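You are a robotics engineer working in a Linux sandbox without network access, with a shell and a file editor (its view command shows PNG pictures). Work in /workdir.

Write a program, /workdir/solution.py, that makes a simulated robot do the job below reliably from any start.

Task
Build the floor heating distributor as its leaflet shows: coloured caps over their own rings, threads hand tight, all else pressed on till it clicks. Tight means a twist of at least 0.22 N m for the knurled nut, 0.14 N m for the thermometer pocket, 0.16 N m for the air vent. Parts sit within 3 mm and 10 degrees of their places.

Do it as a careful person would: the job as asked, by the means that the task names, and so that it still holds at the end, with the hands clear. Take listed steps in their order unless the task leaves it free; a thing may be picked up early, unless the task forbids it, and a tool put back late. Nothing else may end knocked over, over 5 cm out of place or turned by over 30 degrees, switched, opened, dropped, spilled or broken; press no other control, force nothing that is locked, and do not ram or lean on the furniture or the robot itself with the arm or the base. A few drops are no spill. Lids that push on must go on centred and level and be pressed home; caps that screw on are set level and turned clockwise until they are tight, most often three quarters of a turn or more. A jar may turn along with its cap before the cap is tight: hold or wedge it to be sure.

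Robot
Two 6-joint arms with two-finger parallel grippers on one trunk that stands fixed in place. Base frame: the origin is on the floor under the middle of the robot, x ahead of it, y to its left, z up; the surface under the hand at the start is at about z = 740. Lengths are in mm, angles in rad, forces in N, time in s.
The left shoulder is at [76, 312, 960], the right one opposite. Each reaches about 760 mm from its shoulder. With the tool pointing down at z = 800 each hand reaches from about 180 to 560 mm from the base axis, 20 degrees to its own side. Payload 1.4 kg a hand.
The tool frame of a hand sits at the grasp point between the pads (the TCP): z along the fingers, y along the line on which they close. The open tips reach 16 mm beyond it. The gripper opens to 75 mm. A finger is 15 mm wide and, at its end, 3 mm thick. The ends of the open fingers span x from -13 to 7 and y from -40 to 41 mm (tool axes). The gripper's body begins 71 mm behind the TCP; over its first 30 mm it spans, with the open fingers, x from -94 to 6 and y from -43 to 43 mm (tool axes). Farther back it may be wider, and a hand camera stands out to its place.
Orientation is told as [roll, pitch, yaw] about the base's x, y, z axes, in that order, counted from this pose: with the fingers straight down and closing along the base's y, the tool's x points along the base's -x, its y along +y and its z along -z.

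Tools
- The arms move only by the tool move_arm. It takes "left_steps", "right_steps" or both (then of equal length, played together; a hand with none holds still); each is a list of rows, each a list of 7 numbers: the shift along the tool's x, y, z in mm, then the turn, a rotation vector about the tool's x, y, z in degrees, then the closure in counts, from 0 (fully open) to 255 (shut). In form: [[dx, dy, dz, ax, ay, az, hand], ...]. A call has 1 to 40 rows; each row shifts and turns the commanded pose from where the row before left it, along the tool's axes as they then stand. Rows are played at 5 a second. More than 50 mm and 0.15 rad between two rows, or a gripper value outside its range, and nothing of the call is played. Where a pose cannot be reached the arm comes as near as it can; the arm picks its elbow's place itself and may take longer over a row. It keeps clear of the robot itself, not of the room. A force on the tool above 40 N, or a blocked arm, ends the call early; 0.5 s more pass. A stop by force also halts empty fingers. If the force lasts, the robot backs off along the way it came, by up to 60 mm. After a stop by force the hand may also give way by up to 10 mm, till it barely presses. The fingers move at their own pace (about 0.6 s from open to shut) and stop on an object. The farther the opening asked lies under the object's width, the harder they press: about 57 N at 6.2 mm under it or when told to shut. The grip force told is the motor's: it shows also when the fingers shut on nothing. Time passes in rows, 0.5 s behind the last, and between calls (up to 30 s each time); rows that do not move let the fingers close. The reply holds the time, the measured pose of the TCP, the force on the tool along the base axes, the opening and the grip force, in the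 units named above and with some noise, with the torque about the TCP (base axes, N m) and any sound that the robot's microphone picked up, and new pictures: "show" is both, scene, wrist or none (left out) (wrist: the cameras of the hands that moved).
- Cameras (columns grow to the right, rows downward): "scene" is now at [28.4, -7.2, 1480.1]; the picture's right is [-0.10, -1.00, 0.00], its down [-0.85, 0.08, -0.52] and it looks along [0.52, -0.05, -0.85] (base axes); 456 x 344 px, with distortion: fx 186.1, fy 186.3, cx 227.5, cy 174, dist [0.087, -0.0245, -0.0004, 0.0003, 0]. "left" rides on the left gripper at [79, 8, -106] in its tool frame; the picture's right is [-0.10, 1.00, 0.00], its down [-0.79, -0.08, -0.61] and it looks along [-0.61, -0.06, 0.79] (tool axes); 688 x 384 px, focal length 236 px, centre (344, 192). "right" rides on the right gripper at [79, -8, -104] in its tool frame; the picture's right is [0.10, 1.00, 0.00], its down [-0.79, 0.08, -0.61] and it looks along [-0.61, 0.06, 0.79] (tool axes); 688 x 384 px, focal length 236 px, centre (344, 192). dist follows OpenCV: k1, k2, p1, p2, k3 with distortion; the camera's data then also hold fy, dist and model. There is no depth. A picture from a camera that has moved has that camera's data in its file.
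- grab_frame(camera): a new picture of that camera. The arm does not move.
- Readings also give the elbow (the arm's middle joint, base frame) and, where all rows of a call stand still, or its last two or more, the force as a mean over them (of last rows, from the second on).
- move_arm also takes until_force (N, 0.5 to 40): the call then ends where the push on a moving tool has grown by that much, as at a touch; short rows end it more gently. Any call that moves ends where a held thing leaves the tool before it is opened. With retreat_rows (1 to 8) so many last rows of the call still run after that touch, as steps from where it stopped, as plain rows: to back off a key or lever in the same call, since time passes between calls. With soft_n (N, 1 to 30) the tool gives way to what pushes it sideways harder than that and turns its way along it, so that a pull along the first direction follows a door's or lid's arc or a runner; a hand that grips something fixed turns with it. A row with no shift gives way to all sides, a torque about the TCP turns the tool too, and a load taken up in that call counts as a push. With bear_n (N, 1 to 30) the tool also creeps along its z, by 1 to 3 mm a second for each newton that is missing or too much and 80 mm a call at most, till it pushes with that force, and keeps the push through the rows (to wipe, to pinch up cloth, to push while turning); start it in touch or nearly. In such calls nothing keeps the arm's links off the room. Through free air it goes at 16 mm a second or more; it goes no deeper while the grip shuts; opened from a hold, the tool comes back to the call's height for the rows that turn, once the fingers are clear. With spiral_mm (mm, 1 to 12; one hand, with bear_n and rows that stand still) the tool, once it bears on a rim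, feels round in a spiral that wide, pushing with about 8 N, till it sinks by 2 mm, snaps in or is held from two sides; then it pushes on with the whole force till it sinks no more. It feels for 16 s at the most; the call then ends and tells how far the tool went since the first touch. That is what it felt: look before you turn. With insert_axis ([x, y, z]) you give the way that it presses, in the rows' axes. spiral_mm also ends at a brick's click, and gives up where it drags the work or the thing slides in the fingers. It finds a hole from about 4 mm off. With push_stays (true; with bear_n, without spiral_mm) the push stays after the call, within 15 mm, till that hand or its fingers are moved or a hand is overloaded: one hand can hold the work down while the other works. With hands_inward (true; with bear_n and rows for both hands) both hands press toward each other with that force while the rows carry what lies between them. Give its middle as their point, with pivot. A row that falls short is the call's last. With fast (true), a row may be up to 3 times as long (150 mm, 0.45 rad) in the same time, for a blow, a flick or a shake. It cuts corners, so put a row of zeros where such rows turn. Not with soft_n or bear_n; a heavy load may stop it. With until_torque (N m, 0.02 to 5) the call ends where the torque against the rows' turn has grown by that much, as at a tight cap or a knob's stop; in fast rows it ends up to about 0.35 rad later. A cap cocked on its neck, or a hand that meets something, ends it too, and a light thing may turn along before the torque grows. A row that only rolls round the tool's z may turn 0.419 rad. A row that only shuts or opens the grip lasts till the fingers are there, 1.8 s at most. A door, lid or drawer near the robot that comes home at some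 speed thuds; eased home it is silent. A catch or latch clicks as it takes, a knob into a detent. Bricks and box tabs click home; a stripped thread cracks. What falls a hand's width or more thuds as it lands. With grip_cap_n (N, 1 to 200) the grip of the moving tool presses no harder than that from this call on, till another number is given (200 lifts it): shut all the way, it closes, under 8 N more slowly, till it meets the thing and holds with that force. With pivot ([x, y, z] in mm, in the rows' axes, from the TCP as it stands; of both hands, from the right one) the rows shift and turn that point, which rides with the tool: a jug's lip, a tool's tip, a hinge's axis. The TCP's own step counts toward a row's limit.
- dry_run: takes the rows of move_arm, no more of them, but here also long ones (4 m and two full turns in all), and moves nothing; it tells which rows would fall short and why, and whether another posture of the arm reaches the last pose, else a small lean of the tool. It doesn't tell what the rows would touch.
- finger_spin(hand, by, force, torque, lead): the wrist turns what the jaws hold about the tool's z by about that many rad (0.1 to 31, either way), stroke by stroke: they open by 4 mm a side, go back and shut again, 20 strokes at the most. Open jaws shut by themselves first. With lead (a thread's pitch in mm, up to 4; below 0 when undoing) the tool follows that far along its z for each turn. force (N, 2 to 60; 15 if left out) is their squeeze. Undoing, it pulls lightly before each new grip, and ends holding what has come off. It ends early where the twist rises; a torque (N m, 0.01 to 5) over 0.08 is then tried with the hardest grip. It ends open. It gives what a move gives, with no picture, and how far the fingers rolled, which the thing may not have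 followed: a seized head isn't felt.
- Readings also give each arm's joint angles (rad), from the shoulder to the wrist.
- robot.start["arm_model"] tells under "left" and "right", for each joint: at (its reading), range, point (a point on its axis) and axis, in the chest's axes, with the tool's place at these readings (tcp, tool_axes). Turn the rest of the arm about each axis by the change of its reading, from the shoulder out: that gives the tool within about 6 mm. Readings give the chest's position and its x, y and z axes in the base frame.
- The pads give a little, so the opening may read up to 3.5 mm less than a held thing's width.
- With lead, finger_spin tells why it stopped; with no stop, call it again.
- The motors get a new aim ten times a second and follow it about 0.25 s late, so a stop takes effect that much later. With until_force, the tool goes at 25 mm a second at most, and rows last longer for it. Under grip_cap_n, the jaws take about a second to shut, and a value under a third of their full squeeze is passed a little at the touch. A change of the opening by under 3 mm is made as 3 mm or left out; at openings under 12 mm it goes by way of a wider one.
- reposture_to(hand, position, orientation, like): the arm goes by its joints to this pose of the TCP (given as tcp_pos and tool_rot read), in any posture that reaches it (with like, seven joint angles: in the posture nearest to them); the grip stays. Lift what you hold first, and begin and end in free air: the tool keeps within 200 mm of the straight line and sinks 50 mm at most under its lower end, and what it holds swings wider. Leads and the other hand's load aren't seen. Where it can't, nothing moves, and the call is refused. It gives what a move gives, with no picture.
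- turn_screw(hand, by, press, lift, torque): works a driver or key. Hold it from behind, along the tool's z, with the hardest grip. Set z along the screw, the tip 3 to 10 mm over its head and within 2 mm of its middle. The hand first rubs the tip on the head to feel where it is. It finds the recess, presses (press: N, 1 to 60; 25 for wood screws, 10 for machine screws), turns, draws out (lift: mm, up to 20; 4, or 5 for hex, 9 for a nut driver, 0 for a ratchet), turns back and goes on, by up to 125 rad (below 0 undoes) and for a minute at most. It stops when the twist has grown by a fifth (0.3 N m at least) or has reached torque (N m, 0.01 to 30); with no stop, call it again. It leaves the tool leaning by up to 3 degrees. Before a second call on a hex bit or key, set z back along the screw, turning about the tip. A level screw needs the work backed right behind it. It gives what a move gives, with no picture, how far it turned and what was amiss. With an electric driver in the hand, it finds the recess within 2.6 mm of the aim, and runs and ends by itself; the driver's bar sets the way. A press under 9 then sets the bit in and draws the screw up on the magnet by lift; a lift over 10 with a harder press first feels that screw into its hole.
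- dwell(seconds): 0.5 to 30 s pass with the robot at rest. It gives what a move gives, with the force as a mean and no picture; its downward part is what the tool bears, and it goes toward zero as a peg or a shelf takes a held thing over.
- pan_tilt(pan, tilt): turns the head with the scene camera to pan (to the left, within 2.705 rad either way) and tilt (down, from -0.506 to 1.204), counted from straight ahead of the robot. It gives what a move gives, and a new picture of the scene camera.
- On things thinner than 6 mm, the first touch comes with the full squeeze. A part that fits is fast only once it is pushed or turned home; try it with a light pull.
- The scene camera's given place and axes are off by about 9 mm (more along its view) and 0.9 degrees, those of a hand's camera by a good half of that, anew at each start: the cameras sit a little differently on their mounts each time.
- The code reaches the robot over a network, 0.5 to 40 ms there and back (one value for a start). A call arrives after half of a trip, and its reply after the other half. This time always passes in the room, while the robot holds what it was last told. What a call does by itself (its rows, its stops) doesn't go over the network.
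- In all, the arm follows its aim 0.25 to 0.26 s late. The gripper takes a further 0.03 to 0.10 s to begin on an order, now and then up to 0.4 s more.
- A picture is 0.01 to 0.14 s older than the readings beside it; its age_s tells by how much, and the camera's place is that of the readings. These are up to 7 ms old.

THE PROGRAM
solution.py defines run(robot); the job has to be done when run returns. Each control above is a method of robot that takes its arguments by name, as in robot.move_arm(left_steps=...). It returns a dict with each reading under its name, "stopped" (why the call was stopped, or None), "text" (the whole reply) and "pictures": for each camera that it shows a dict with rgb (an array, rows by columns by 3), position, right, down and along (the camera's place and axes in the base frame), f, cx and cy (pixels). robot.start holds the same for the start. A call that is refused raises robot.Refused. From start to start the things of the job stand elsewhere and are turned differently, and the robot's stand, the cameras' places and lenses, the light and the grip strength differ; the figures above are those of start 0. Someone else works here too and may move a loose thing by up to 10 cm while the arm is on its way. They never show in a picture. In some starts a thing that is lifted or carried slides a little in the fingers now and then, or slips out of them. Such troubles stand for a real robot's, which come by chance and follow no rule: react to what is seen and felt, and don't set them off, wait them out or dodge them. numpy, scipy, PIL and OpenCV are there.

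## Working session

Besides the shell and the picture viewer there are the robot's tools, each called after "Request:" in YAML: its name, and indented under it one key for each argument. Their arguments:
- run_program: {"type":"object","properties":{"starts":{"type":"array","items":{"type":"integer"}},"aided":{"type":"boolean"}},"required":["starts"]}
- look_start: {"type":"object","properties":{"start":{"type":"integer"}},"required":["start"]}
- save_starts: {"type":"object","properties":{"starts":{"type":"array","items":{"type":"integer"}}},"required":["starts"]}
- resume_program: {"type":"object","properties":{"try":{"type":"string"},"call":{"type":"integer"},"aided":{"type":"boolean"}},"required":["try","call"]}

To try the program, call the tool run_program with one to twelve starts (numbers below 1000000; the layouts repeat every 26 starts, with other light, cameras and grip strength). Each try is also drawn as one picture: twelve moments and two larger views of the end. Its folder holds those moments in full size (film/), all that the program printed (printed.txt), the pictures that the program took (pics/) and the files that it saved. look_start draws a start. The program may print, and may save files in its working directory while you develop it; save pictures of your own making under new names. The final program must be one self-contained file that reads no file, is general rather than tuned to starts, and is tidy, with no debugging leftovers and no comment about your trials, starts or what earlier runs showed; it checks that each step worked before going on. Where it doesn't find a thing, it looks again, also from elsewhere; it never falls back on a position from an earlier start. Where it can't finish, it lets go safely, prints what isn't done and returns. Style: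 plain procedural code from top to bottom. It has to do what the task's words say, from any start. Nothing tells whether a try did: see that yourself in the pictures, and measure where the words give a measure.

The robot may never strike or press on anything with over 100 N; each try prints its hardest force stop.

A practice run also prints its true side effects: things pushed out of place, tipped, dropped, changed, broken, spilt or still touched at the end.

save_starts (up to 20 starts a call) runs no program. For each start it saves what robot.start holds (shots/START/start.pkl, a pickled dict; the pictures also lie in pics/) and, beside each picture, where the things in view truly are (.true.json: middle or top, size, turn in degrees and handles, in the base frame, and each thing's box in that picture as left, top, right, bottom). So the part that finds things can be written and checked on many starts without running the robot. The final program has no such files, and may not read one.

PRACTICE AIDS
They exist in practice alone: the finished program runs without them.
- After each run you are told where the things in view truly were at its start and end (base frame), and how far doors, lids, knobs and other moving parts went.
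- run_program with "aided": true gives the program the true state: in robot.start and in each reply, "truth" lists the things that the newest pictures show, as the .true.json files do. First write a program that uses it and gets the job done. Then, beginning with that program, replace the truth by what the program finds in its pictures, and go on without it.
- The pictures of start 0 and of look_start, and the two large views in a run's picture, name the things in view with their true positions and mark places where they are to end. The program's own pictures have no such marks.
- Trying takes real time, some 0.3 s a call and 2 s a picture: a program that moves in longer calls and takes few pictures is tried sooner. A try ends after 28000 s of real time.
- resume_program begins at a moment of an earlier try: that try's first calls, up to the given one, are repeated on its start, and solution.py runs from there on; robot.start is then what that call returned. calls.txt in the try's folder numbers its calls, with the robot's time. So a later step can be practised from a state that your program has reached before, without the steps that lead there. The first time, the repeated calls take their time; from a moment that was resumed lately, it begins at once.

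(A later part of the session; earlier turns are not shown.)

```bash
cd /workdir/dev; cat rec.py fake.py t25.py t26.py summ.py calls.py p6.py; grep -h -n -i -E "see_hold|trouble|slid" ../runs/01[0-3]_start1/out.txt | head -80
```

```text
import pickle,sys,time,numpy as np
class Rec:
    """logs every call, without the pixels"""
    def __init__(s,robot,verbose=False):
        s.r=robot;s.start=robot.start;s.Refused=robot.Refused;s.n=0;s.last=robot.start;s.f=open('log.pkl','wb');s.put('start',{},robot.start);s.truth=[];s.time=0;s.limit=1e9
    def put(s,n,kw,r):
        r=dict(r);r['pictures']={c:{k:v for k,v in p.items() if k!='rgb'} for c,p in r.get('pictures',{}).items()};pickle.dump((n,kw,r),s.f);s.f.flush()
    def note(s,tag,x): pickle.dump(('note',tag,x),s.f);s.f.flush()
    def __getattr__(s,n):
        def f(**kw):
            r=getattr(s.r,n)(**kw);s.n+=1;s.put(n,kw,r);s.last=r;s.time=r.get('time_s',s.time)
            for l in r['text'].splitlines():
                if l.startswith('heard'): print(f'{s.time:6.1f} #{s.n}',l,flush=True)
            if s.time>s.limit: raise TimeoutError
            if n=='grab_frame': s.truth=r.get('truth',[])
            return r
        return f
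def read_log(run):
    f=open(f'/workdir/runs/{run}/log.pkl','rb');out=[]
    while True:
        try: out.append(pickle.load(f))
        except (EOFError,pickle.UnpicklingError): return out
"""a rough stand-in for the robot, to catch mistakes of logic"""
from lib import *
from t26 import setup
import lib
def col(g,a,b): return np.array([g*np.exp(a),g,g*np.exp(-b)])
COL={'board':col(140,-.1,.03),'table':col(160,.17,.25),'wood':col(150,.2,.28),'brass':col(135,.22,.75),'steel':col(175,0,0),'red':col(45,1.4,.2),'orange':col(95,.8,.85),'yellow':col(170,.18,1.4),'green':col(130,-.75,.75),'blue':col(75,-.7,-.95),'black':col(45,0,0),'bore':col(3,0,0)}
TAB=solid(block('table',-450,330,-900,900,-40,TABLE))
def render(things,cam,size,f,rng):
    w,h=size;depth=np.full((h,w),1e9,np.float32);im=np.full((h,w,3),90,np.float32)
    u,v=np.meshgrid((np.arange(w)+.5-w/2)/f,(np.arange(h)+.5-h/2)/f);u=u.astype(np.float32);v=v.astype(np.float32);light=cam[:3,:3].T@unit([-.4,.3,1])
    for shape,pose in things:
        T=inverse(cam)@pose
        for (stuff,lo,hi),pl in zip(shape.pieces,shape.planes):
            c=carry(T,np.vstack([lo,hi]))
            if c[:,2].max()<5: continue
            if c[:,2].min()<5: x0,y0,x1,y1=0,0,w,h
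            else:
                uv=c[:,:2]/c[:,2:]*f+(w/2,h/2);x0,y0=np.clip(uv.min(0)-1,0,(w,h)).astype(int);x1,y1=np.clip(uv.max(0)+2,0,(w,h)).astype(int)
            if x1<=x0 or y1<=y0: continue
            n=(pl[:,:3]@T[:3,:3].T).astype(np.float32);d=(pl[:,3]+n@T[:3,3]).astype(np.float32);U,V=u[y0:y1,x0:x1],v[y0:y1,x0:x1]
            near=np.zeros(U.shape,np.float32);far=np.full(U.shape,1e9,np.float32);sh=np.zeros(U.shape,np.float32)
            for nk,dk in zip(n,d):
                rate=nk[0]*U+nk[1]*V+nk[2]+1e-9;t=dk/rate;m=(rate<0)&(t>near);near[m]=t[m];sh[m]=.68+.32*float(nk@light);far=np.where(rate>0,np.minimum(far,t),far)
            m=(near<far)&(near>5)&(near<depth[y0:y1,x0:x1]);depth[y0:y1,x0:x1][m]=near[m];im[y0:y1,x0:x1][m]=sh[m][:,None]*COL[stuff]
    return np.clip(cv2.GaussianBlur(im,(0,0),.7)+rng.normal(0,1,(h,w,1)),0,255).astype(np.uint8)
class Fake:
    class Refused(Exception): pass
    def __init__(s,n,slip=0,shove=0,seed=0):
        j,off=setup(n);s.rng=np.random.default_rng(n+100*seed);s.arms=j.arms;s.parts=j.parts;s.layout=n;s.t=0;s.off=np.r_[off,749];s.seats=leaflet();s.slip,s.shove=slip,shove;s.heard=[];s.cpu=time.process_time();s.n=0
        for p in s.parts: p.turn=0;p.fast=False;p.need=s.rng.uniform(8,26);p.shoved=False;p.peak=0
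        for a in s.arms: a.q=posture(a,250,450,990,0,0);a.cmd=chain(a.side,a.q)[0];a.free=a.q;a.qt=a.q;a.width=75.;a.part=None;a.F=np.zeros(3);a.tz=0;a.g=0
        s.start=s.reply(None);cam=frame(np.array([28,-7,1480])-s.off,np.array([[0,-1,0],[-.853,0,-.522],[.522,0,-.853]]).T)
        s.start['pictures']={'scene':dict(rgb=render(s.things(),cam,(456,344),186,s.rng),position=cam[:3,3]+s.off+s.rng.normal(0,4,3),right=cam[:3,0],down=cam[:3,1],along=cam[:3,2],f=186,cx=228,cy=172)}
    def things(s): return [(TAB,np.eye(4)),(FIXTURE,np.eye(4))]+[(p.kind.shape,p.pose) for p in s.parts]
    def reply(s,stop,extra=''):
        s.t+=time.process_time()-s.cpu;r=dict(stopped=stop,text='\n'.join([extra]+['heard: '+h for h in s.heard]),time_s=round(s.t,1),pictures={});s.heard=[]
        for a in s.arms:
            T=chain(a.side,a.q)[0];R=T[:3,:3]@DOWN
            r.update({a.name+'_tcp_pos':T[:3,3].round(1),a.name+'_tool_rot':np.round([np.arctan2(R[2,1],R[2,2]),-np.arcsin(R[2,0]),np.arctan2(R[1,0],R[0,0])],3),a.name+'_gripper_width':a.width-1.2*(a.part is not None),a.name+'_contact_force':a.F+s.rng.normal(0,1.5,3),a.name+'_ft_torque':np.array([0,0,a.tz+s.rng.normal(.04,.03)])})
        s.cpu=time.process_time();return r
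    def grab_frame(s,camera):
        s.t+=time.process_time()-s.cpu+.1;a=s.arms[camera=='right'];T=true_pose(a,a.qt)
        rgb=render(s.things()+[(solid(gripper(a.width)),T)],T@camera_mount(a),(688,384),236,s.rng);s.cpu=time.process_time();s.last_pic=rgb
        return dict(text='',pictures={camera:dict(rgb=rgb,f=236,cx=344,cy=192)},truth=[dict(name={'vent':'air vent','tip':'vent cap'}.get(p.kind.name,p.kind.name),centre=middle(p.kind,p.pose)+s.off,tilt=round(angle(p.pose[:3,2],EZ)/DEG),yaw=0) for p in s.parts])
    def lay(s,p,spread=0):
        tilt=angle(p.pose[:3,2],EZ)/DEG;t=min(p.kind.rests,key=lambda r:abs(r-tilt)) if not spread else s.rng.choice(p.kind.rests);c=middle(p.kind,p.pose)
        if spread:
            from_=free_spots(p.kind,height_map(s,(p,)));c=from_[length(from_[:,:2]-c[:2]-s.rng.normal(0,spread,2)).argmin()]
        ax=p.pose[:3,2] if 0<t<180 else p.pose[:3,0]*(1 if t==0 else -1);Q=resting(p.kind,c,np.arctan2(ax[1],ax[0]),t*DEG)
        if not spread and (abs(t-tilt)>4 or abs(middle(p.kind,Q)[2]-c[2])>3): print('FAKE: set down badly',p.kind.name,tilt,middle(p.kind,Q)[2]-c[2])
        p.pose=Q
    def row(s,a,g):
        q,bend=joints_for(a.side,a.cmd);bad=bend<0 or (q<JOINT_LOW).any() or (q>JOINT_HIGH).any();q=np.clip(q,JOINT_LOW,JOINT_HIGH)
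        f=np.array([.08,.1,.2,.35,.35,.35])*DEG;a.free=np.clip(a.free,q-f,q+f);a.q=a.qt=a.free;a.F=np.zeros(3);a.tz=0;T=true_pose(a,a.qt);p=a.part
        if p:
            if not p.seat and s.rng.random()<s.slip and middle(p.kind,p.pose)[2]>45:
                if s.rng.random()<.5: print('FAKE: slide');a.hold=shifted(turned(a.hold,(0,0,9),s.rng.normal(0,.1)*EY),-s.rng.uniform(2,5)*T[2,:3]*(1,0,1))
                else: print('FAKE: drop');s.lay(p,40);a.part=None;a.width=0;s.heard.append('thud');return 'the held thing left the tool'
            P=T@a.hold;foot_=P[:3,3];J=levers(a,a.q,foot_);C=1000*J.T@(GIVE[:,None]*J);F=np.zeros(3)
            seat=p.seat or next((t for t in s.seats if t.kind is p.kind and length((foot_-t.pose[:3,3])[:2])<14 and t.part is None and P[2,2]>.9),None)
            if seat and foot_[2]<seat.mouth or p.fast:
                stop=seat.pose[2,3]+seat.loose*(1-min(p.turn/1080,1))*(not p.fast);F=np.array([0,0,(seat.mouth-foot_[2])/C[2,2]])
                if not p.seat and length((foot_+.6*C@F-seat.pose[:3,3])[:2])<1.2 and seat.mouth-foot_[2]<8: p.seat=seat;seat.part=p
                if p.seat:
                    d=np.r_[seat.pose[:2,3],stop]-foot_;F=np.linalg.solve(C,d)
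                    if F[2]<0 and not(p.fast or p.turn>30): F=np.r_[np.linalg.solve(C[:2,:2],d[:2]),0]
                    if seat.clicks and F[2]>p.need and not p.fast: p.fast=True;s.heard.append('snap')
                    if seat.twist:
                        now=np.arctan2(-T[0,1],T[1,1])/DEG
                        if a.spin is not None: p.turn=max(p.turn+a.spin-now,0)
                        a.spin=now;a.tz=.02+min(max(p.turn-1080,0)*.037,.45);p.peak=max(p.peak,a.tz)
            else:
                if p.seat: p.seat.part=None;p.seat=None
                c=carry(P,p.kind.corners);F[2]=max((ground(c)-c[:,2]).max(),0)/C[2,2]
            a.F=F;a.q=a.free+(J@F)/np.array([300,300,300,10,10,10]);a.qt=a.free+GIVE*(J@F);T=true_pose(a,a.qt);p.pose=T@a.hold
        w=75*(1-g/255)
        if g!=a.g: s.t+=.3
        a.g=g
        if p and w>a.width:
            a.part=None
            if p.seat:
                x=p.pose[:3,0];p.pose=raised(p.seat.pose,p.seat.loose*(1-min(p.turn/1080,1))*(not p.fast))@frame(turn=np.arctan2(x[1],x[0])*EZ);p.turn=min(p.turn,1080)
            else: s.lay(p)
        elif not p and w<a.width:
            for o in s.parts:
                if length(middle(o.kind,o.pose)-T[:3,3])<60:
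                    pts=np.array([(x,y,z) for x in(-6,0,5) for z in(2,8,14) for y in np.arange(-a.width/2,a.width/2,.2)]);loc=carry(inverse(o.pose)@T,pts);ins=np.any([(loc@pl[:,:3].T-pl[:,3]).max(1)<0 for pl in o.kind.shape.planes],0)
                    if ins.any() and np.ptp(pts[ins,1])>max(w,a.span if a.part else 0): a.part=o;a.span=np.ptp(pts[ins,1]);a.hold=shifted(inverse(T)@o.pose,-(pts[ins,1].max()+pts[ins,1].min())/2*EY);a.spin=None
            if a.part: a.width=a.span
        if not a.part: a.width=w
        pts=carry(T,HAND[:,:3]+(HAND[:,3:4]+HAND[:,4:5])*a.width*EY)
        if pts[:,2].min()<130:
            for shape,pose in s.things():
                if not(a.part and pose is a.part.pose) and (shape in(FIXTURE,TAB) if False else True) and (shape is FIXTURE or shape is TAB or length(pose[:3,3]-T[:3,3])<220):
                    loc=carry(inverse(pose),pts[pts[:,2]<130])
                    if any(((loc@shape.planes[k][:,:3].T-shape.planes[k][:,3]).max(1)<-1).any() for k in np.flatnonzero((length(loc[:,None]-shape.balls[:,:3])<shape.balls[:,3]).any(0))): print('FAKE: hand touches',shape.pieces[0][0],T[:3,3].round(),'call',s.n)
        for o in s.parts:
            if not o.shoved and not o.seat and not a.part and length(middle(o.kind,o.pose)-T[:3,3])<120:
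                o.shoved=True
                if s.rng.random()<s.shove: print('FAKE: shove',o.kind.name);keep=o.pose;s.lay(o,50)
        return 'reach' if bad else None
    def move_arm(s,left_steps=None,right_steps=None,until_torque=None):
        s.t+=time.process_time()-s.cpu;s.n+=1;a=s.arms[left_steps is None];rows=left_steps or right_steps;assert 0<len(rows)<=40;stop=None;extra=''
        for r in rows:
            if length(np.array(r[:3]))>50 or length(np.array(r[3:6]))*DEG>.15: raise s.Refused(f'row too long {r}')
        for r in rows:
            a.cmd=a.cmd@nudge(np.r_[r[:3],np.array(r[3:6])*DEG]);s.t+=.2;why=s.row(a,r[6])
            if why=='reach': extra='out of reach'
            elif why: stop=why;break
            if until_torque and a.tz>until_torque: stop='the torque grew by the amount asked';a.part.turn=1080;break
        if stop: a.cmd=chain(a.side,a.q)[0];a.tz=0
        s.t+=.5;s.cpu=time.process_time();return s.reply(stop,extra)
if __name__=='__main__':
    import os;n=int(sys.argv[1]);F=Fake(n,*map(float,sys.argv[2:4]));os.makedirs(f'/tmp/fake{n}',exist_ok=True);os.chdir(f'/tmp/fake{n}')
    if len(sys.argv)>4: exec(open(sys.argv[4]).read(),vars(lib))
    lib.run(F);print([(t.kind.name,t.part and (t.part.fast or round(t.part.peak,2))) for t in F.seats],flush=True)
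from data import *
for s in map(int,sys.argv[1:]):
    V,close,truth,off,arms=data(s)
    job=Record(parts=parts(),found=[]);t0=time.process_time();find_parts(job,V);dt=time.process_time()-t0;line=''
    for p in job.parts:
        if p.pose is None: line+=f' [{p.kind.name} MISSING]';continue
        c=middle(p.kind,p.pose);e=[(length(P-c),abs(angle(EZ,p.pose[:3,2])/DEG-t),t) for n,P,t,y in truth if n==p.kind.name]
        d,a,t=min(e) if e else (0,0,0);line+=(f' {p.kind.name[:2]}{p.mark*100:.0f}' if p.mark<.55 or d>4 or a>7 else '')+(f'<{d:.0f}mm,{angle(EZ,p.pose[:3,2])/DEG:.0f}/{t}>' if d>4 or a>7 else '')
    wrong=sorted([(m,k.name) for m,P,k in job.found if not any(p.kind is k and p.pose is not None and length(middle(k,p.pose)-middle(k,P))<12 for p in job.parts)])[::-1]
    print(s,f'{dt:.0f}s n{len(job.found)}',line,'|',' '.join(f'{n[:2]}{m*100:.0f}' for m,n in wrong[:2]),flush=True)
    pickle.dump([(p.kind.name,p.pose) for p in job.parts],open(f'sv/found{s}.pkl','wb'))
from lib import *
def tiltof(T): return np.degrees(np.arccos(-T[2,2]))*(1 if T[2,0]<0 else -1)
def setup(s):
    V,close,truth,off,arms=pickle.load(open(f'/workdir/dev/sv/{s}.pkl','rb'));job=Record(arms=[Record(**a) for a in arms],parts=parts())
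    for a in job.arms: a.local=np.eye(4);a.q=posture(a,*PARK)
    F=pickle.load(open(f'sv/found{s}.pkl','rb'))
    for p,(n,P) in zip(job.parts,F):
        if P is None:
            c=[t[1] for t in truth if t[0]==n and not any(Q is not None and length(middle(KINDS[m],Q)-t[1])<12 for m,Q in F)][0];P=resting(p.kind,c,0,0)
        if s==18 and n=='tip' or s==3 and n=='nut' and P[2,2]<.5: P=resting(p.kind,middle(p.kind,P),0,0)
        p.pose=P
    return job,off
if __name__=='__main__':
  for s in map(int,sys.argv[1:]):
    job,off=setup(s);line='';t0=time.process_time();picks=0
    for seat in leaflet():
        c=[]
        for p in job.parts:
            if p.kind is seat.kind and p.seat is None:
                plan=new_plan(job,p,seat);c.append((choose_grasp(job,plan).cost,len(c),plan))
        if min(c)[0]>1.6:
            for _,_,plan in c: add_detours(job,plan)
            c=[(choose_grasp(job,plan).cost,k,plan) for _,k,plan in c]
        cost,_,plan=min(c);p=plan.part;line+=f' {p.kind.name[:2]}{cost:.1f}:'
        for k in range(8):
            g=choose_grasp(job,plan)
            if g.cost==np.inf: line+='NONE' +('seat' if plan.held.min()==np.inf else '');break
            a=g.arm;a.hold=inverse(g.tool)@p.pose;a.span,a.opening=g.width,g.opening;picks+=1
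            c1,P=choose_seating(a,plan);c2,Q=choose_place(a,plan) if plan.spots is not None else (np.inf,None)
            line+=f'{a.name[0].upper()}{tiltof(g.tool):.0f}'+('!' if g.makeshift else '')+(f'[{g.awkward:.1f}w{g.width:.0f}]' if g.awkward>.7 else '');c1=np.inf if g.makeshift else c1
            if c1<=c2: line+=f'>{tiltof(P@inverse(a.hold)):.0f}' if k or abs(p.pose[2,2]-1)>.02 else '';break
            p.pose=Q;line+=f'({np.degrees(np.arccos(np.clip(Q[2,2],-1,1))):.0f})'
        p.pose=seat.pose;p.seat=seat
    print(s,[int(x) for x in off],f'{time.process_time()-t0:.0f}s n{picks}',line,flush=True)
import sys,re
for f in sys.argv[1:]:
    L=open(f).read().splitlines();t0=0;line='';picks=tries=0;tr=[]
    for l in L:
        m=re.match(r'\s*([\d.]+) #(\d+) (\w+) (.*)',l)
        if m:
            t,n,tag,rest=float(m[1]),m[2],m[3],m[4]
            if tag=='survey': t0=t
            picks+=tag=='set_down';tries+=tag=='aimed'
            if tag=='done': line+=f" {rest[5:7]}{t-t0:.0f}"+(f's{picks}' if picks else '')+(f'x{tries}' if tries!=1 else '');t0=t;picks=tries=0
            if tag=='trouble': tr.append(f'#{n} {rest[5:60]}')
        elif l.startswith(('FAKE','Traceback','Not done','Stopped','While')): tr.append(l[:80])
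        elif l.startswith('END'): line+=' '+l
    print(f.split('/')[-2],line);[print('     ',x) for x in tr[:12]]
from lib import *
def replay(run):
    """yields (n,name,kw,reply,notes) and the arms as of the 'found' note"""
    L=read_log(run);arms=next(x[2]['arms'] for x in L if x[0]=='note' and x[1]=='found');return L,[Record(**a) for a in arms]
if __name__=='__main__':
    run=sys.argv[1];a,b=map(int,sys.argv[2:4]);L,arms=replay(run);n=-1;job=Record(arms=arms,clicked=False)
    for x in L:
        if x[0]=='note': continue
        n+=1
        if a<=n<=b and x[0]=='move_arm':
            take_readings(job,x[2]);arm=arms['right_steps' in x[1]];rows=x[1][arm.name+'_steps']
            print(n,arm.name[0],len(rows),'rows',np.sum(rows,0)[:6].round(1),'tool',brief(tool_pose(arm)),'F',arm.force,'T',arm.torque,'w',arm.width,'q',arm.q,x[2]['stopped'] or '',[l for l in x[2]['text'].splitlines() if ':' not in l[:22] or l.startswith(('note','heard'))][:2])
from lib import *
S=pickle.load(open('/tmp/tips.pkl','rb'))
def mk(R,prof): return new_kind('tip',lathe('black',[(R,0)]+prof)+bore(3.9,FLIPPED),(0,90,180))
def ev(K):
    a=[];b=[];c=[]
    for run,n,pc,P,tilt in S:
        sp=(2,2,.6,.01,.01,.15)
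        Q=refine(pc,K,refine(pc,K,P,sp),sp);a.append(match(pc,K,Q))
        F=Q@frame((0,0,K.height),np.pi*EX);b.append(match(pc,K,refine(pc,K,F,sp)))
        if abs(tilt-90)<9:
            F=turned(Q,middle(K,Q),np.pi/2*EZ);c.append(match(pc,K,refine(pc,K,F,sp)))
    a,b=np.array(a),np.array(b);return f'mean {a.mean():.3f} min {a.min():.2f} gap {np.sort(a-b)[:8]} mean {np.mean(a-b):.2f} quarter {np.max(c):.2f}'
print('old',ev(KINDS['tip']))
for R in (7.7,8.0):
  for hc,H,rt in ((14.2,16,4.5),(14,15.5,4.5),(14,15.2,4.5),(13.6,15.4,4),(13.6,15,5),(14.4,15.6,4.5),(13.3,15,4.5)):
    print(R,hc,H,rt,ev(mk(R,[(R,hc),(rt,H)])))
```

```bash
cd /workdir/runs; ls -d 01[0-5]*; for d in 010 011 012 013 014 015; do ls ${d}_*/; done | head -60; grep -h -i -E "slid|slip" 01[0-7]_*/printed.txt 01[0-8]_*/out.txt 2>/dev/null | grep -v "slid=False" | head -60
```

```text
010_start1
011_start1
012_start1
013_start1
014_start11
015_start11
calls.txt
film
film.png
log.pkl
out.txt
pics
printed.txt
solution.py
calls.txt
film
film.png
log.pkl
out.txt
pics
printed.txt
solution.py
calls.txt
film
film.png
log.pkl
out.txt
pics
printed.txt
solution.py
calls.txt
film
film.png
log.pkl
out.txt
pics
printed.txt
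solution.py
calls.txt
film
film.png
log.pkl
out.txt
pics
printed.txt
solution.py
calls.txt
film
film.png
log.pkl
out.txt
pics
printed.txt
solution.py
 331.7 #166 see_hold kind=tip mark=0.45 loose=0.61 slid=True pose=[-163.   -80.3   38.4]t15h27 d=[ 2.4  -0.56 -2.92] a=15.2 TRUE-EST=[ 3.2  1.3 -0.1] t0 y174.0
 443.2 #270 see_hold kind=tip mark=0.48 loose=0.56 slid=True pose=[-155.6  -74.9   24.3]t12h16 d=[-3.23  1.02  3.95] a=12.5 TRUE-EST=[-1.  -0.5 -0.2] t15 y171.0
 372.6 #150 see_hold kind=tip mark=0.51 loose=0.62 slid=True pose=[-184.5 -187.4   44.8]t176h-174 d=[-2.74  0.19  4.7 ] a=4.0 TRUE-EST=[-5.  -2.6  1.2] t180 y30.0
 415.9 #171 see_hold kind=tip mark=0.69 loose=0.79 slid=True pose=[   0.5 -154.4  123.6]t4h24 d=[-0.14 -0.18  1.49] a=3.5 TRUE-EST=[-2.9 -0.9 -0.6] t180 y79.0
 607.0 #317 see_hold kind=handle mark=0.71 loose=0.74 slid=True pose=[ -0.2 218.4  78.9]t1h167 d=[ 1.91 -0.05  2.38] a=0.8 TRUE-EST=[-0.6 -0.5  1.1] t1 y-89.0
 332.4 #169 see_hold kind=handle mark=0.62 loose=0.70 slid=True pose=[-274.7 -206.7   16.7]t4h88 d=[ 0.42 -0.31 -1.02] a=3.6 TRUE-EST=[-0.3  0.   1.3] t1 y180.0
 342.4 #172 see_hold kind=handle mark=0.64 loose=0.63 slid=True pose=[-254.5 -257.5   16.6]t5h106 d=[-0.16 -0.23 -0.25] a=5.8 TRUE-EST=[-0.2 -0.6  0.4] t3 y15.0
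 352.2 #175 see_hold kind=handle mark=0.70 loose=0.71 slid=True pose=[-274.4 -206.7   16.8]t7h89 d=[0.21 0.11 0.29] a=7.3 TRUE-EST=[0.4 0.2 1.3] t3 y-178.0
 369.3 #184 see_hold kind=handle mark=0.60 loose=0.65 slid=True pose=[-192.4 -168.3   41.1]t94h-68 d=[-0.99 -1.57 -0.88] a=3.9
 375.6 #186 see_hold kind=handle mark=0.68 loose=0.71 slid=True pose=[-316.8  210.7   22.6]t87h48 d=[0.81 2.37 0.93] a=4.4
 314.0 #153 see_hold kind=handle mark=0.79 loose=0.87 slid=True pose=[-196.2 -146.5   32.8]t89h22 d=[-2.16  0.65  4.53] a=1.3
 400.9 #198 see_hold kind=handle mark=0.48 loose=0.54 slid=True pose=[-168.6 -198.4   45.6]t127h-169 d=[ 0.7  -0.19  0.53] a=5.6
 405.5 #200 see_hold kind=handle mark=0.66 loose=0.71 slid=True pose=[-288.2   11.9   23.3]t85h-163 d=[-1.57  0.44  0.83] a=6.0
 284.8 #141 see_hold kind=handle mark=0.66 loose=0.60 slid=True pose=[-160.7 -269.1   40. ]t91h-175 d=[-0.98  0.52 -0.27] a=3.3 TRUE-EST=[-1.3  0.1 -0.8] t90 y-83.0
```

```bash
cd /workdir/runs; for d in 010 011 012 013; do echo == $d; tail -n 25 ${d}_*/out.txt | cut -c1-220; done
```

```text
== 010
  [29] t=37.3 l n=8 {} F=[5.1, -3.2, -0.3] T=[0.0, 0.04, -0.09] w=40.2 gf=0.1  
  [30] t=38.2 l n=2 {} F=[-2.4, 1.3, 0.1] T=[-0.03, 0.03, -0.02] w=40.2 gf=0.0  
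  [31] t=42.4 l n=18 {} F=[-1.1, -0.9, -0.5] T=[0.07, 0.0, 0.01] w=40.2 gf=0.0  
  [32] t=44.7 r n=9 {} F=[1.5, -0.1, 0.9] T=[0.01, 0.0, -0.02] w=59.9 gf=0.1  
  [33] t=46.1 r n=7 {} F=[-1.0, -1.2, 2.1] T=[0.03, 0.06, 0.0] w=59.9 gf=0.0  ["right hand out of reach, approached as far as the arm can: row 4 (row 4: the arm would meet the robot's body; short by 7.0 mm and 0.0 rad)"]
  [35] t=46.9 r n=11 {} F=[-0.9, -1.5, 0.9] T=[0.05, 0.02, 0.01] w=59.9 gf=0.1  ["right hand out of reach, approached as far as the arm can: row 1 (row 1: the arm would meet the robot's body; short by 10.0 mm and 0.0 rad
  [36] t=47.6 r n=11 {} F=[-0.7, -0.6, 1.7] T=[0.06, 0.05, 0.01] w=59.9 gf=0.0  ["right hand out of reach, approached as far as the arm can: row 1 (row 1: the arm would meet the robot's body; short by 10.0 mm and 0.0 rad
  [37] t=48.4 r n=11 {} F=[0.4, -0.2, 1.1] T=[0.04, 0.03, 0.02] w=59.9 gf=0.0  ["right hand out of reach, approached as far as the arm can: row 1 (row 1: the arm would meet the robot's body; short by 9.0 mm and 0.0 rad)"
at [ 0.85  1.36 92.11]
  [38] t=49.7 r n=2 {'grip_cap_n': 200} F=[-0.8, -0.4, -0.6] T=[-0.03, 0.01, 0.04] w=0.0 gf=43.2  
gripped [ 0.95  1.82 92.19]
  [39] t=50.5 r n=7 {} F=[-0.9, -0.4, -0.5] T=[-0.05, -0.02, 0.0] w=0.0 gf=43.2  ["right hand out of reach, approached as far as the arm can: row 1 (row 1: the arm would meet the robot's body; short by 10.0 mm and 0.0 ra
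LOOK 40 held True 0.37 tool [-338.18 -321.22  100.51] []
  [41] t=51.7 r n=3 {} F=[0.6, 1.3, -1.4] T=[0.0, -0.09, -0.03] w=0.0 gf=43.2  
  [42] t=56.0 r n=19 {} F=[-4.0, -1.6, -0.3] T=[-0.02, -0.02, 0.02] w=0.0 gf=43.1  
  [43] t=57.1 r n=3 {} F=[1.3, 0.3, 1.5] T=[0.02, 0.0, -0.03] w=0.0 gf=42.8  
LOOK 44 over True 0.49 tool [ -4.53 -31.95 136.08] []
  [45] t=58.4 r n=3 {} F=[-0.4, 0.4, 0.6] T=[0.0, 0.01, 0.0] w=0.0 gf=43.5  
  [46] t=59.3 r n=2 {} F=[4.4, 1.7, -0.1] T=[0.04, 0.01, 0.01] w=0.0 gf=43.1  
  [47] t=60.2 r n=2 {} F=[-1.9, -0.9, -1.4] T=[-0.01, -0.04, 0.01] w=0.0 gf=43.0  
LOOK 48 over2 True 0.46 tool [ -3.37 -33.17 126.24] []
  [49] t=64.9 r n=20 {'until_force': 10} F=[-0.9, 0.1, 6.9] T=[0.0, -0.03, 0.03] w=0.0 gf=43.4  
LOOK 50 on True 0.45 tool [ -5.28 -34.57  77.81] []
  [51] t=71.5 r n=2 {} F=[-4.7, -2.9, 5.7] T=[0.0, 0.08, -0.01] w=10.8 gf=0.1  
LOOK 52 rel True 0.45 tool [ -5.93 -33.75  83.39] []
== 011
J4 5         t=58.1 lag [ 0.01 -0.08  0.43  4.59 -0.21 -0.32] d [14.55 -8.16 14.74] tau [ 0.29 -0.15 -0.47 -0.48 -0.09  0.1 ] F [ 1.4 -1.4 -0.5] 
J4 0         t=60.2 lag [ 0.09 -0.1   0.39 -0.05 -0.18 -0.36] d [1.76 0.49 1.52] tau [-0.39 -1.84 -1.34 -0.63  0.15  0.12] F [ 1.2 -0.3  2.6] 
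J1 0.5       t=62.0 lag [ 0.3  -0.14  0.42 -0.05 -0.28 -0.43] d [3.2  2.7  1.32] tau [-1.56 -0.43  0.56  0.63  0.25  0.1 ] F [-3.5  4.8  1.7] 
J1 1         t=63.7 lag [ 0.51  0.08 -0.07  0.49 -0.92 -0.58] d [5.58 6.27 1.82] tau [-2.72 -1.51 -1.49 -0.84  0.41  0.03] F [5.3 1.7 1.7] 
J1 0         t=65.7 lag [-0.08  0.28 -0.52  0.85 -0.98 -0.57] d [1.76 0.69 1.92] tau [ 0.15 -0.09 -0.23 -0.22  0.14  0.1 ] F [ 0.4 -0.9 -0.2] 
J5 2.0       t=67.4 lag [-0.05  0.01  0.19  0.18  0.72 -0.6 ] d [-0.4 -3.4  1.9] tau [ 0.48  0.45  0.17  0.02 -0.21  0.14] F [ 0.3 -1.  -0.8] 
J5 4         t=69.1 lag [-0.06 -0.    0.25  0.04  2.28 -0.68] d [-2.82 -7.47  1.77] tau [ 0.32  1.09  1.16  0.73 -0.43  0.14] F [-2.6  1.4 -1. ] 
J5 0         t=71.1 lag [-0.1   0.14 -0.13  0.48 -1.08 -0.69] d [1.86 0.49 2.12] tau [ 0.01 -0.22 -0.86 -0.75  0.15  0.16] F [ 3.6 -2.6 -0.7] 
J6 3.0       t=72.8 lag [-0.06  0.    0.2   0.16 -0.99  1.84] d [2.96 2.41 1.79] tau [-0.11  0.63  0.93  0.64  0.19 -0.28] F [-2.9  2.  -0.3] 
J6 6         t=74.6 lag [-0.01 -0.07  0.29  0.13 -1.18  3.49] d [4.19 4.46 1.36] tau [ 0.14 -1.49 -1.04 -0.53  0.25 -0.54] F [ 0.3 -0.2  2. ] 
J6 0         t=76.3 lag [-0.06 -0.27  0.81 -0.43 -1.09 -1.87] d [1.86 0.09 1.62] tau [ 0.21 -0.09  0.61  0.59  0.1   0.28] F [-4.1  1.5  1. ] 
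J1 -0.5      t=78.0 lag [-0.19 -0.4   1.12 -0.71 -0.53 -1.55] d [ 0.46 -2.44  1.52] tau [ 1.52 -0.52  0.34  0.5   0.09  0.23] F [-5.2 -0.5  1.7] 
J1 -1        t=79.8 lag [-0.46 -0.28  0.82 -0.4   0.04 -1.23] d [-1.89 -6.39  1.62] tau [ 2.85  0.26  0.7   0.56 -0.29  0.21] F [-5.5 -2.4  0.3] 
J1 0         t=81.7 lag [ 0.01 -0.16  0.57 -0.1  -0.14 -1.26] d [ 1.26 -1.31  2.02] tau [-0.62 -1.14 -1.39 -0.9   0.1   0.17] F [ 4.2 -1.6  0.9] 
J5 -2.0      t=83.5 lag [ 0.05 -0.17  0.56 -0.07 -1.78 -1.17] d [4.15 3.2  1.81] tau [-0.45 -0.78 -0.97 -0.63  0.33  0.17] F [ 2.8 -1.5  0.6] 
J5 -4        t=85.2 lag [ 0.05 -0.35  0.9  -0.32 -3.47 -1.08] d [7.09 7.22 1.18] tau [-0.28 -0.08  0.56  0.53  0.51  0.08] F [-3.6  1.8  0.9] 
J5 0         t=87.1 lag [ 0.1  -0.24  0.79 -0.37  0.18 -0.91] d [ 1.36 -0.91  1.92] tau [-0.11  0.15  0.8   0.7   0.02  0.18] F [-3.9  2.3  0.7] 
J6 -3.0      t=88.8 lag [ 0.04 -0.03  0.28  0.16  0.09 -3.13] d [ 0.29 -2.69  2.15] tau [ 0.1   0.72  0.69  0.4  -0.13  0.54] F [-1.6  0.3 -0.8] 
J6 -6        t=90.6 lag [ 0.04 -0.12  0.44  0.04  0.36 -4.87] d [-0.83 -4.54  1.79] tau [-0.18 -1.8  -1.39 -0.74 -0.05  0.77] F [ 1.  -1.1  2.3] 
J6 0         t=92.3 lag [-0.05 -0.45  1.32 -0.89  0.1   0.44] d [ 1.16 -1.31  1.72] tau [ 0.07  0.67  1.2   0.9  -0.1   0.01] F [-4.3  2.6  0. ] 
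LOOK 60 pre True 0.35 tool [ -3.81 -28.86  71.65] []
lift15       t=94.3 lag [-0.01 -1.32  0.76  0.13  0.    0.37] d [ 0.63 -0.15 -9.22] tau [ 0.47  6.2   2.07 -0.28 -0.05  0.04] F [  9.3  -6.5 -12.1] 
lift30       t=96.3 lag [ 0.02 -1.67  0.17 -0.27 -0.15  0.79] d [ -2.43   2.9  -18.52] tau [ 0.22  8.84  2.58 -0.88  0.07 -0.15] F [ 15.8  -9.8 -17.6] 
lift45       t=97.5 lag [0. 0. 0. 0. 0. 0.] d [0. 0. 0.] tau [ 0.31  4.5   0.85 -0.84  0.02 -0.07] F [10.7 -7.  -9.4] stopped in row 4 (left hand): the force on the tool passed its limit at 40 N (the readings are from af
lift60       t=99.6 lag [0. 0. 0. 0. 0. 0.] d [0. 0. 0.] tau [ 1.68  4.44  2.04  0.17 -0.   -0.19] F [ 2.3 -4.6 -8. ] stopped in row 9 (left hand): the force on the tool passed its limit at 40 N (the readings are from af
== 012
at [-1.93 -0.05 -0.74]
gripped [-1.83  0.24 -0.45]
LOOK 8 held True 0.34 tool [-192.07  424.81   68.72] [('insert', [-186.0, 427.0, 58.0], 1, 47.0)]
  inhand 0.37 [-0.17  0.59 -0.55] [-0.18 -5.12 -0.37]
== 013
LOOK 52 held True 0.39 tool [-130.22 -312.61   54.25] [('nut', [-124.0, -313.0, 44.0], 0, -119.0)]
  inhand 0.59 [0.35 0.49 2.38] [-0.07 -0.06  0.01]
LOOK 57 servo True 0.44 tool [ -3.79 -32.8  121.67] []
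  inhand 0.07 [ 3.12 -1.15  1.21] [-0.18  0.02  0.42]
  err [-1.49  0.02 -1.29]
LOOK 59 servo True 0.43 tool [ -2.35 -32.23 119.72] []
  inhand 0.10 [ 1.95 -0.01  0.41] [ 0.05  0.01 -0.03]
  err [-2.36 -0.21  2.29]
LOOK 61 servo True 0.43 tool [ -3.7  -32.66 120.4 ] []
  inhand 0.08 [-0.85 -0.5  -0.8 ] [-0.48  0.02  0.58]
  err [-0.94  0.51  0.48]
LOOK 63 servo True 0.43 tool [ -4.48 -32.62 120.96] []
  inhand 0.08 [ 1.91 -0.31  0.05] [ 0.38  0.02 -0.35]
  err [0.5  1.57 1.31]
LOOK 65 servo True 0.43 tool [ -6.06 -31.44 122.14] []
  inhand 0.09 [-1.24 -0.85 -0.53] [-0.4   0.02  0.5 ]
  err [ 1.69  0.81 -1.1 ]
24 [  0.96 -30.26  96.74] [-5.1 -2.3  0.6] ['stops so far: 2, the hardest at 43 N']
20 [  2.49 -29.82  95.12] [-1.2 -0.9  2.5] ['stops so far: 2, the hardest at 43 N']
LOOK 68 on True 0.43 tool [ -2.17 -29.35 118.63] [('insert', [0.0, -31.0, 76.0], 0, -8.0)]
press 3 t=83.4 foot [  1.1  -30.48  95.96] axis [-0.43 -0.22] F [-2.4 -0.9  1.4] lag [ 0.    0.47 -0.26  3.38 -0.09  0.02]  ['stops so far: 2, the hardest at 43 N']
press 6 t=85.1 foot [  0.64 -29.75  94.06] axis [-0.3  -0.33] F [4.3 1.8 6.6] lag [ 0.01  0.67 -0.18  6.11  0.16  0.15]  ['stops so far: 2, the hardest at 43 N']
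LOOK 71 on True 0.43 tool [ -2.97 -28.33 118.18] [('insert', [0.0, -31.0, 76.0], 2, -8.0)]
press 0 t=87.0 foot [  3.19 -27.14  97.46] axis [-1.18 -0.82] F [ 1.7  0.6 -0.4] lag [-0.02  0.18 -0.31  0.96  0.19  0.09]  ['stops so far: 2, the hardest at 43 N']
LOOK 74 rel True 0.43 tool [ -4.76 -27.88 115.98] [('insert', [0.0, -32.0, 76.0], 0, -11.0)]
```

```bash
cd /workdir/runs; grep -n -E "LOOK|inhand|err" 013_*/out.txt | head -40| cut -c1-200; cat 013_*/printed.txt | tail -20 | cut -c1-300; cd ../dev; python3 summ.py ../runs/018_*/out.txt; python3 summ.py ../runs/017_*/out.txt
```

```text
3:LOOK 8 held True 0.34 tool [-192.08  425.23   68.89] [('insert', [-185.0, 428.0, 56.0], 1, 37.0)]
4:  inhand 0.30 [-0.75  0.41  2.83] [-0.3  -0.05  0.26]
5:LOOK 13 servo True 0.4 tool [ -7.02 -28.49 114.49] [('insert', [1.0, -33.0, 99.0], 1, -9.0)]
6:  inhand 0.29 [ 3.77 -0.11 -0.99] [-0.07  0.03 -0.04]
7:  err [ 3.21 -0.53  3.85]
8:LOOK 15 servo True 0.42 tool [ -4.19 -29.38 117.31] [('insert', [3.0, -34.0, 103.0], 1, -9.0)]
9:  inhand 0.29 [ 4.54  0.23 -5.63] [-0.19  0.04  0.42]
10:  err [ 6.06 -3.68  1.43]
11:LOOK 17 servo True 0.44 tool [  1.6  -32.67 119.26] [('insert', [9.0, -37.0, 104.0], 1, -9.0)]
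12:  inhand 0.29 [-5.59 -0.24  7.11] [ 0.1  -0.07 -0.3 ]
13:  err [-7.13  4.95 -0.95]
14:LOOK 19 servo True 0.39 tool [ -7.4  -26.95 113.74] [('insert', [0.0, -32.0, 99.0], 2, -9.0)]
15:  inhand 0.29 [ 1.27  0.07 -1.53] [-0.03  0.04 -0.12]
16:  err [ 3.93 -2.1   4.77]
17:LOOK 21 servo True 0.44 tool [ -2.25 -30.2  122.38] [('insert', [5.0, -34.0, 106.0], 1, -9.0)]
18:  inhand 0.30 [-1.78 -0.04  2.52] [-0.04 -0.04 -0.18]
19:  err [-4.19  3.1  -3.89]
26:LOOK 28 in True 0.38 tool [ -7.16 -26.56  91.14] [('insert', [1.0, -31.0, 76.0], 1, -9.0)]
35:LOOK 37 pressed True 0.36 tool [ -6.67 -27.15  90.5 ] [('insert', [1.0, -31.0, 76.0], 2, -9.0)]
37:LOOK 41 rel True 0.32 tool [-21.2  -18.34  89.3 ] [('insert', [1.0, -31.0, 76.0], 0, -9.0)]
40:LOOK 52 held True 0.39 tool [-130.22 -312.61   54.25] [('nut', [-124.0, -313.0, 44.0], 0, -119.0)]
41:  inhand 0.59 [0.35 0.49 2.38] [-0.07 -0.06  0.01]
42:LOOK 57 servo True 0.44 tool [ -3.79 -32.8  121.67] []
43:  inhand 0.07 [ 3.12 -1.15  1.21] [-0.18  0.02  0.42]
44:  err [-1.49  0.02 -1.29]
45:LOOK 59 servo True 0.43 tool [ -2.35 -32.23 119.72] []
46:  inhand 0.10 [ 1.95 -0.01  0.41] [ 0.05  0.01 -0.03]
47:  err [-2.36 -0.21  2.29]
48:LOOK 61 servo True 0.43 tool [ -3.7  -32.66 120.4 ] []
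49:  inhand 0.08 [-0.85 -0.5  -0.8 ] [-0.48  0.02  0.58]
50:  err [-0.94  0.51  0.48]
51:LOOK 63 servo True 0.43 tool [ -4.48 -32.62 120.96] []
52:  inhand 0.08 [ 1.91 -0.31  0.05] [ 0.38  0.02 -0.35]
53:  err [0.5  1.57 1.31]
54:LOOK 65 servo True 0.43 tool [ -6.06 -31.44 122.14] []
55:  inhand 0.09 [-1.24 -0.85 -0.53] [-0.4   0.02  0.5 ]
56:  err [ 1.69  0.81 -1.1 ]
59:LOOK 68 on True 0.43 tool [ -2.17 -29.35 118.63] [('insert', [0.0, -31.0, 76.0], 0, -8.0)]
62:LOOK 71 on True 0.43 tool [ -2.97 -28.33 118.18] [('insert', [0.0, -31.0, 76.0], 2, -8.0)]
64:LOOK 74 rel True 0.43 tool [ -4.76 -27.88 115.98] [('insert', [0.0, -32.0, 76.0], 0, -11.0)]
018_start0  ve256s1 END 625.4 real 1890 cpu 51
      #72 the fingers are held up
      #237 the part does not go in
      #242 stopped in row 2 (right hand): the force on the tool pa
      #247 stopped in row 2 (right hand): the force on the tool pa
      #252 stopped in row 2 (right hand): the force on the tool pa
      #257 stopped in row 2 (right hand): the force on the tool pa
      #262 stopped in row 2 (right hand): the force on the tool pa
      #267 stopped in row 2 (right hand): the force on the tool pa
      #286 the part is not seen clearly
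      #296 the part is not seen clearly
      #306 the part is not seen clearly
      #316 the part is not seen clearly
018_start1  in57 in34 nu158 re40x2 END 360.3 real 1533 cpu 37
018_start12  ve295 ti197s2x11 END 620.7 real 2103 cpu 78
      #242 the part does not go in
      #261 stopped in row 1 (right hand): the force on the tool pa
      Traceback (most recent call last):
018_start14  po232s1 di67x5 ha194s3x4 END 561.0 real 1941 cpu 58
      #204 stopped in row 12 (right hand): the held thing left the
      #232 the part is not where it was
      #247 the fingers are held up
018_start18  ve173 ti74x3 ha125s4 END 440.2 real 1530 cpu 46
      #191 the fingers are held up
018_start19  po245s1 di41 ha128s2x6 END 484.4 real 1775 cpu 50
      #202 the fingers are held up
018_start2  po181 di50x3 ha89s1 END 388.0 real 1578 cpu 43
      #170 stopped in row 1 (left hand): the force on the tool pas
018_start3  po238s1 di79s1 ha82s2 END 468.9 real 1829 cpu 51
018_start4  in56 in34 nu180x4 re30 END 371.6 real 1488 cpu 39
018_start5  in60 in37 nu195s1 re35 END 398.6 real 1552 cpu 45
018_start7  ve165 ti39x2 ha159s2 END 434.6 real 1421 cpu 42
      #159 stopped in row 5 (left hand): the held thing left the t
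      #193 the fingers are held up
018_start9  in72 in44 nu169 re41 END 398.4 real 1569 cpu 42
017_start12 
017_start13 
017_start14 
017_start15 
017_start16 
017_start17 
017_start18 
017_start19 
017_start20 
017_start21 
017_start22 
017_start24 
```

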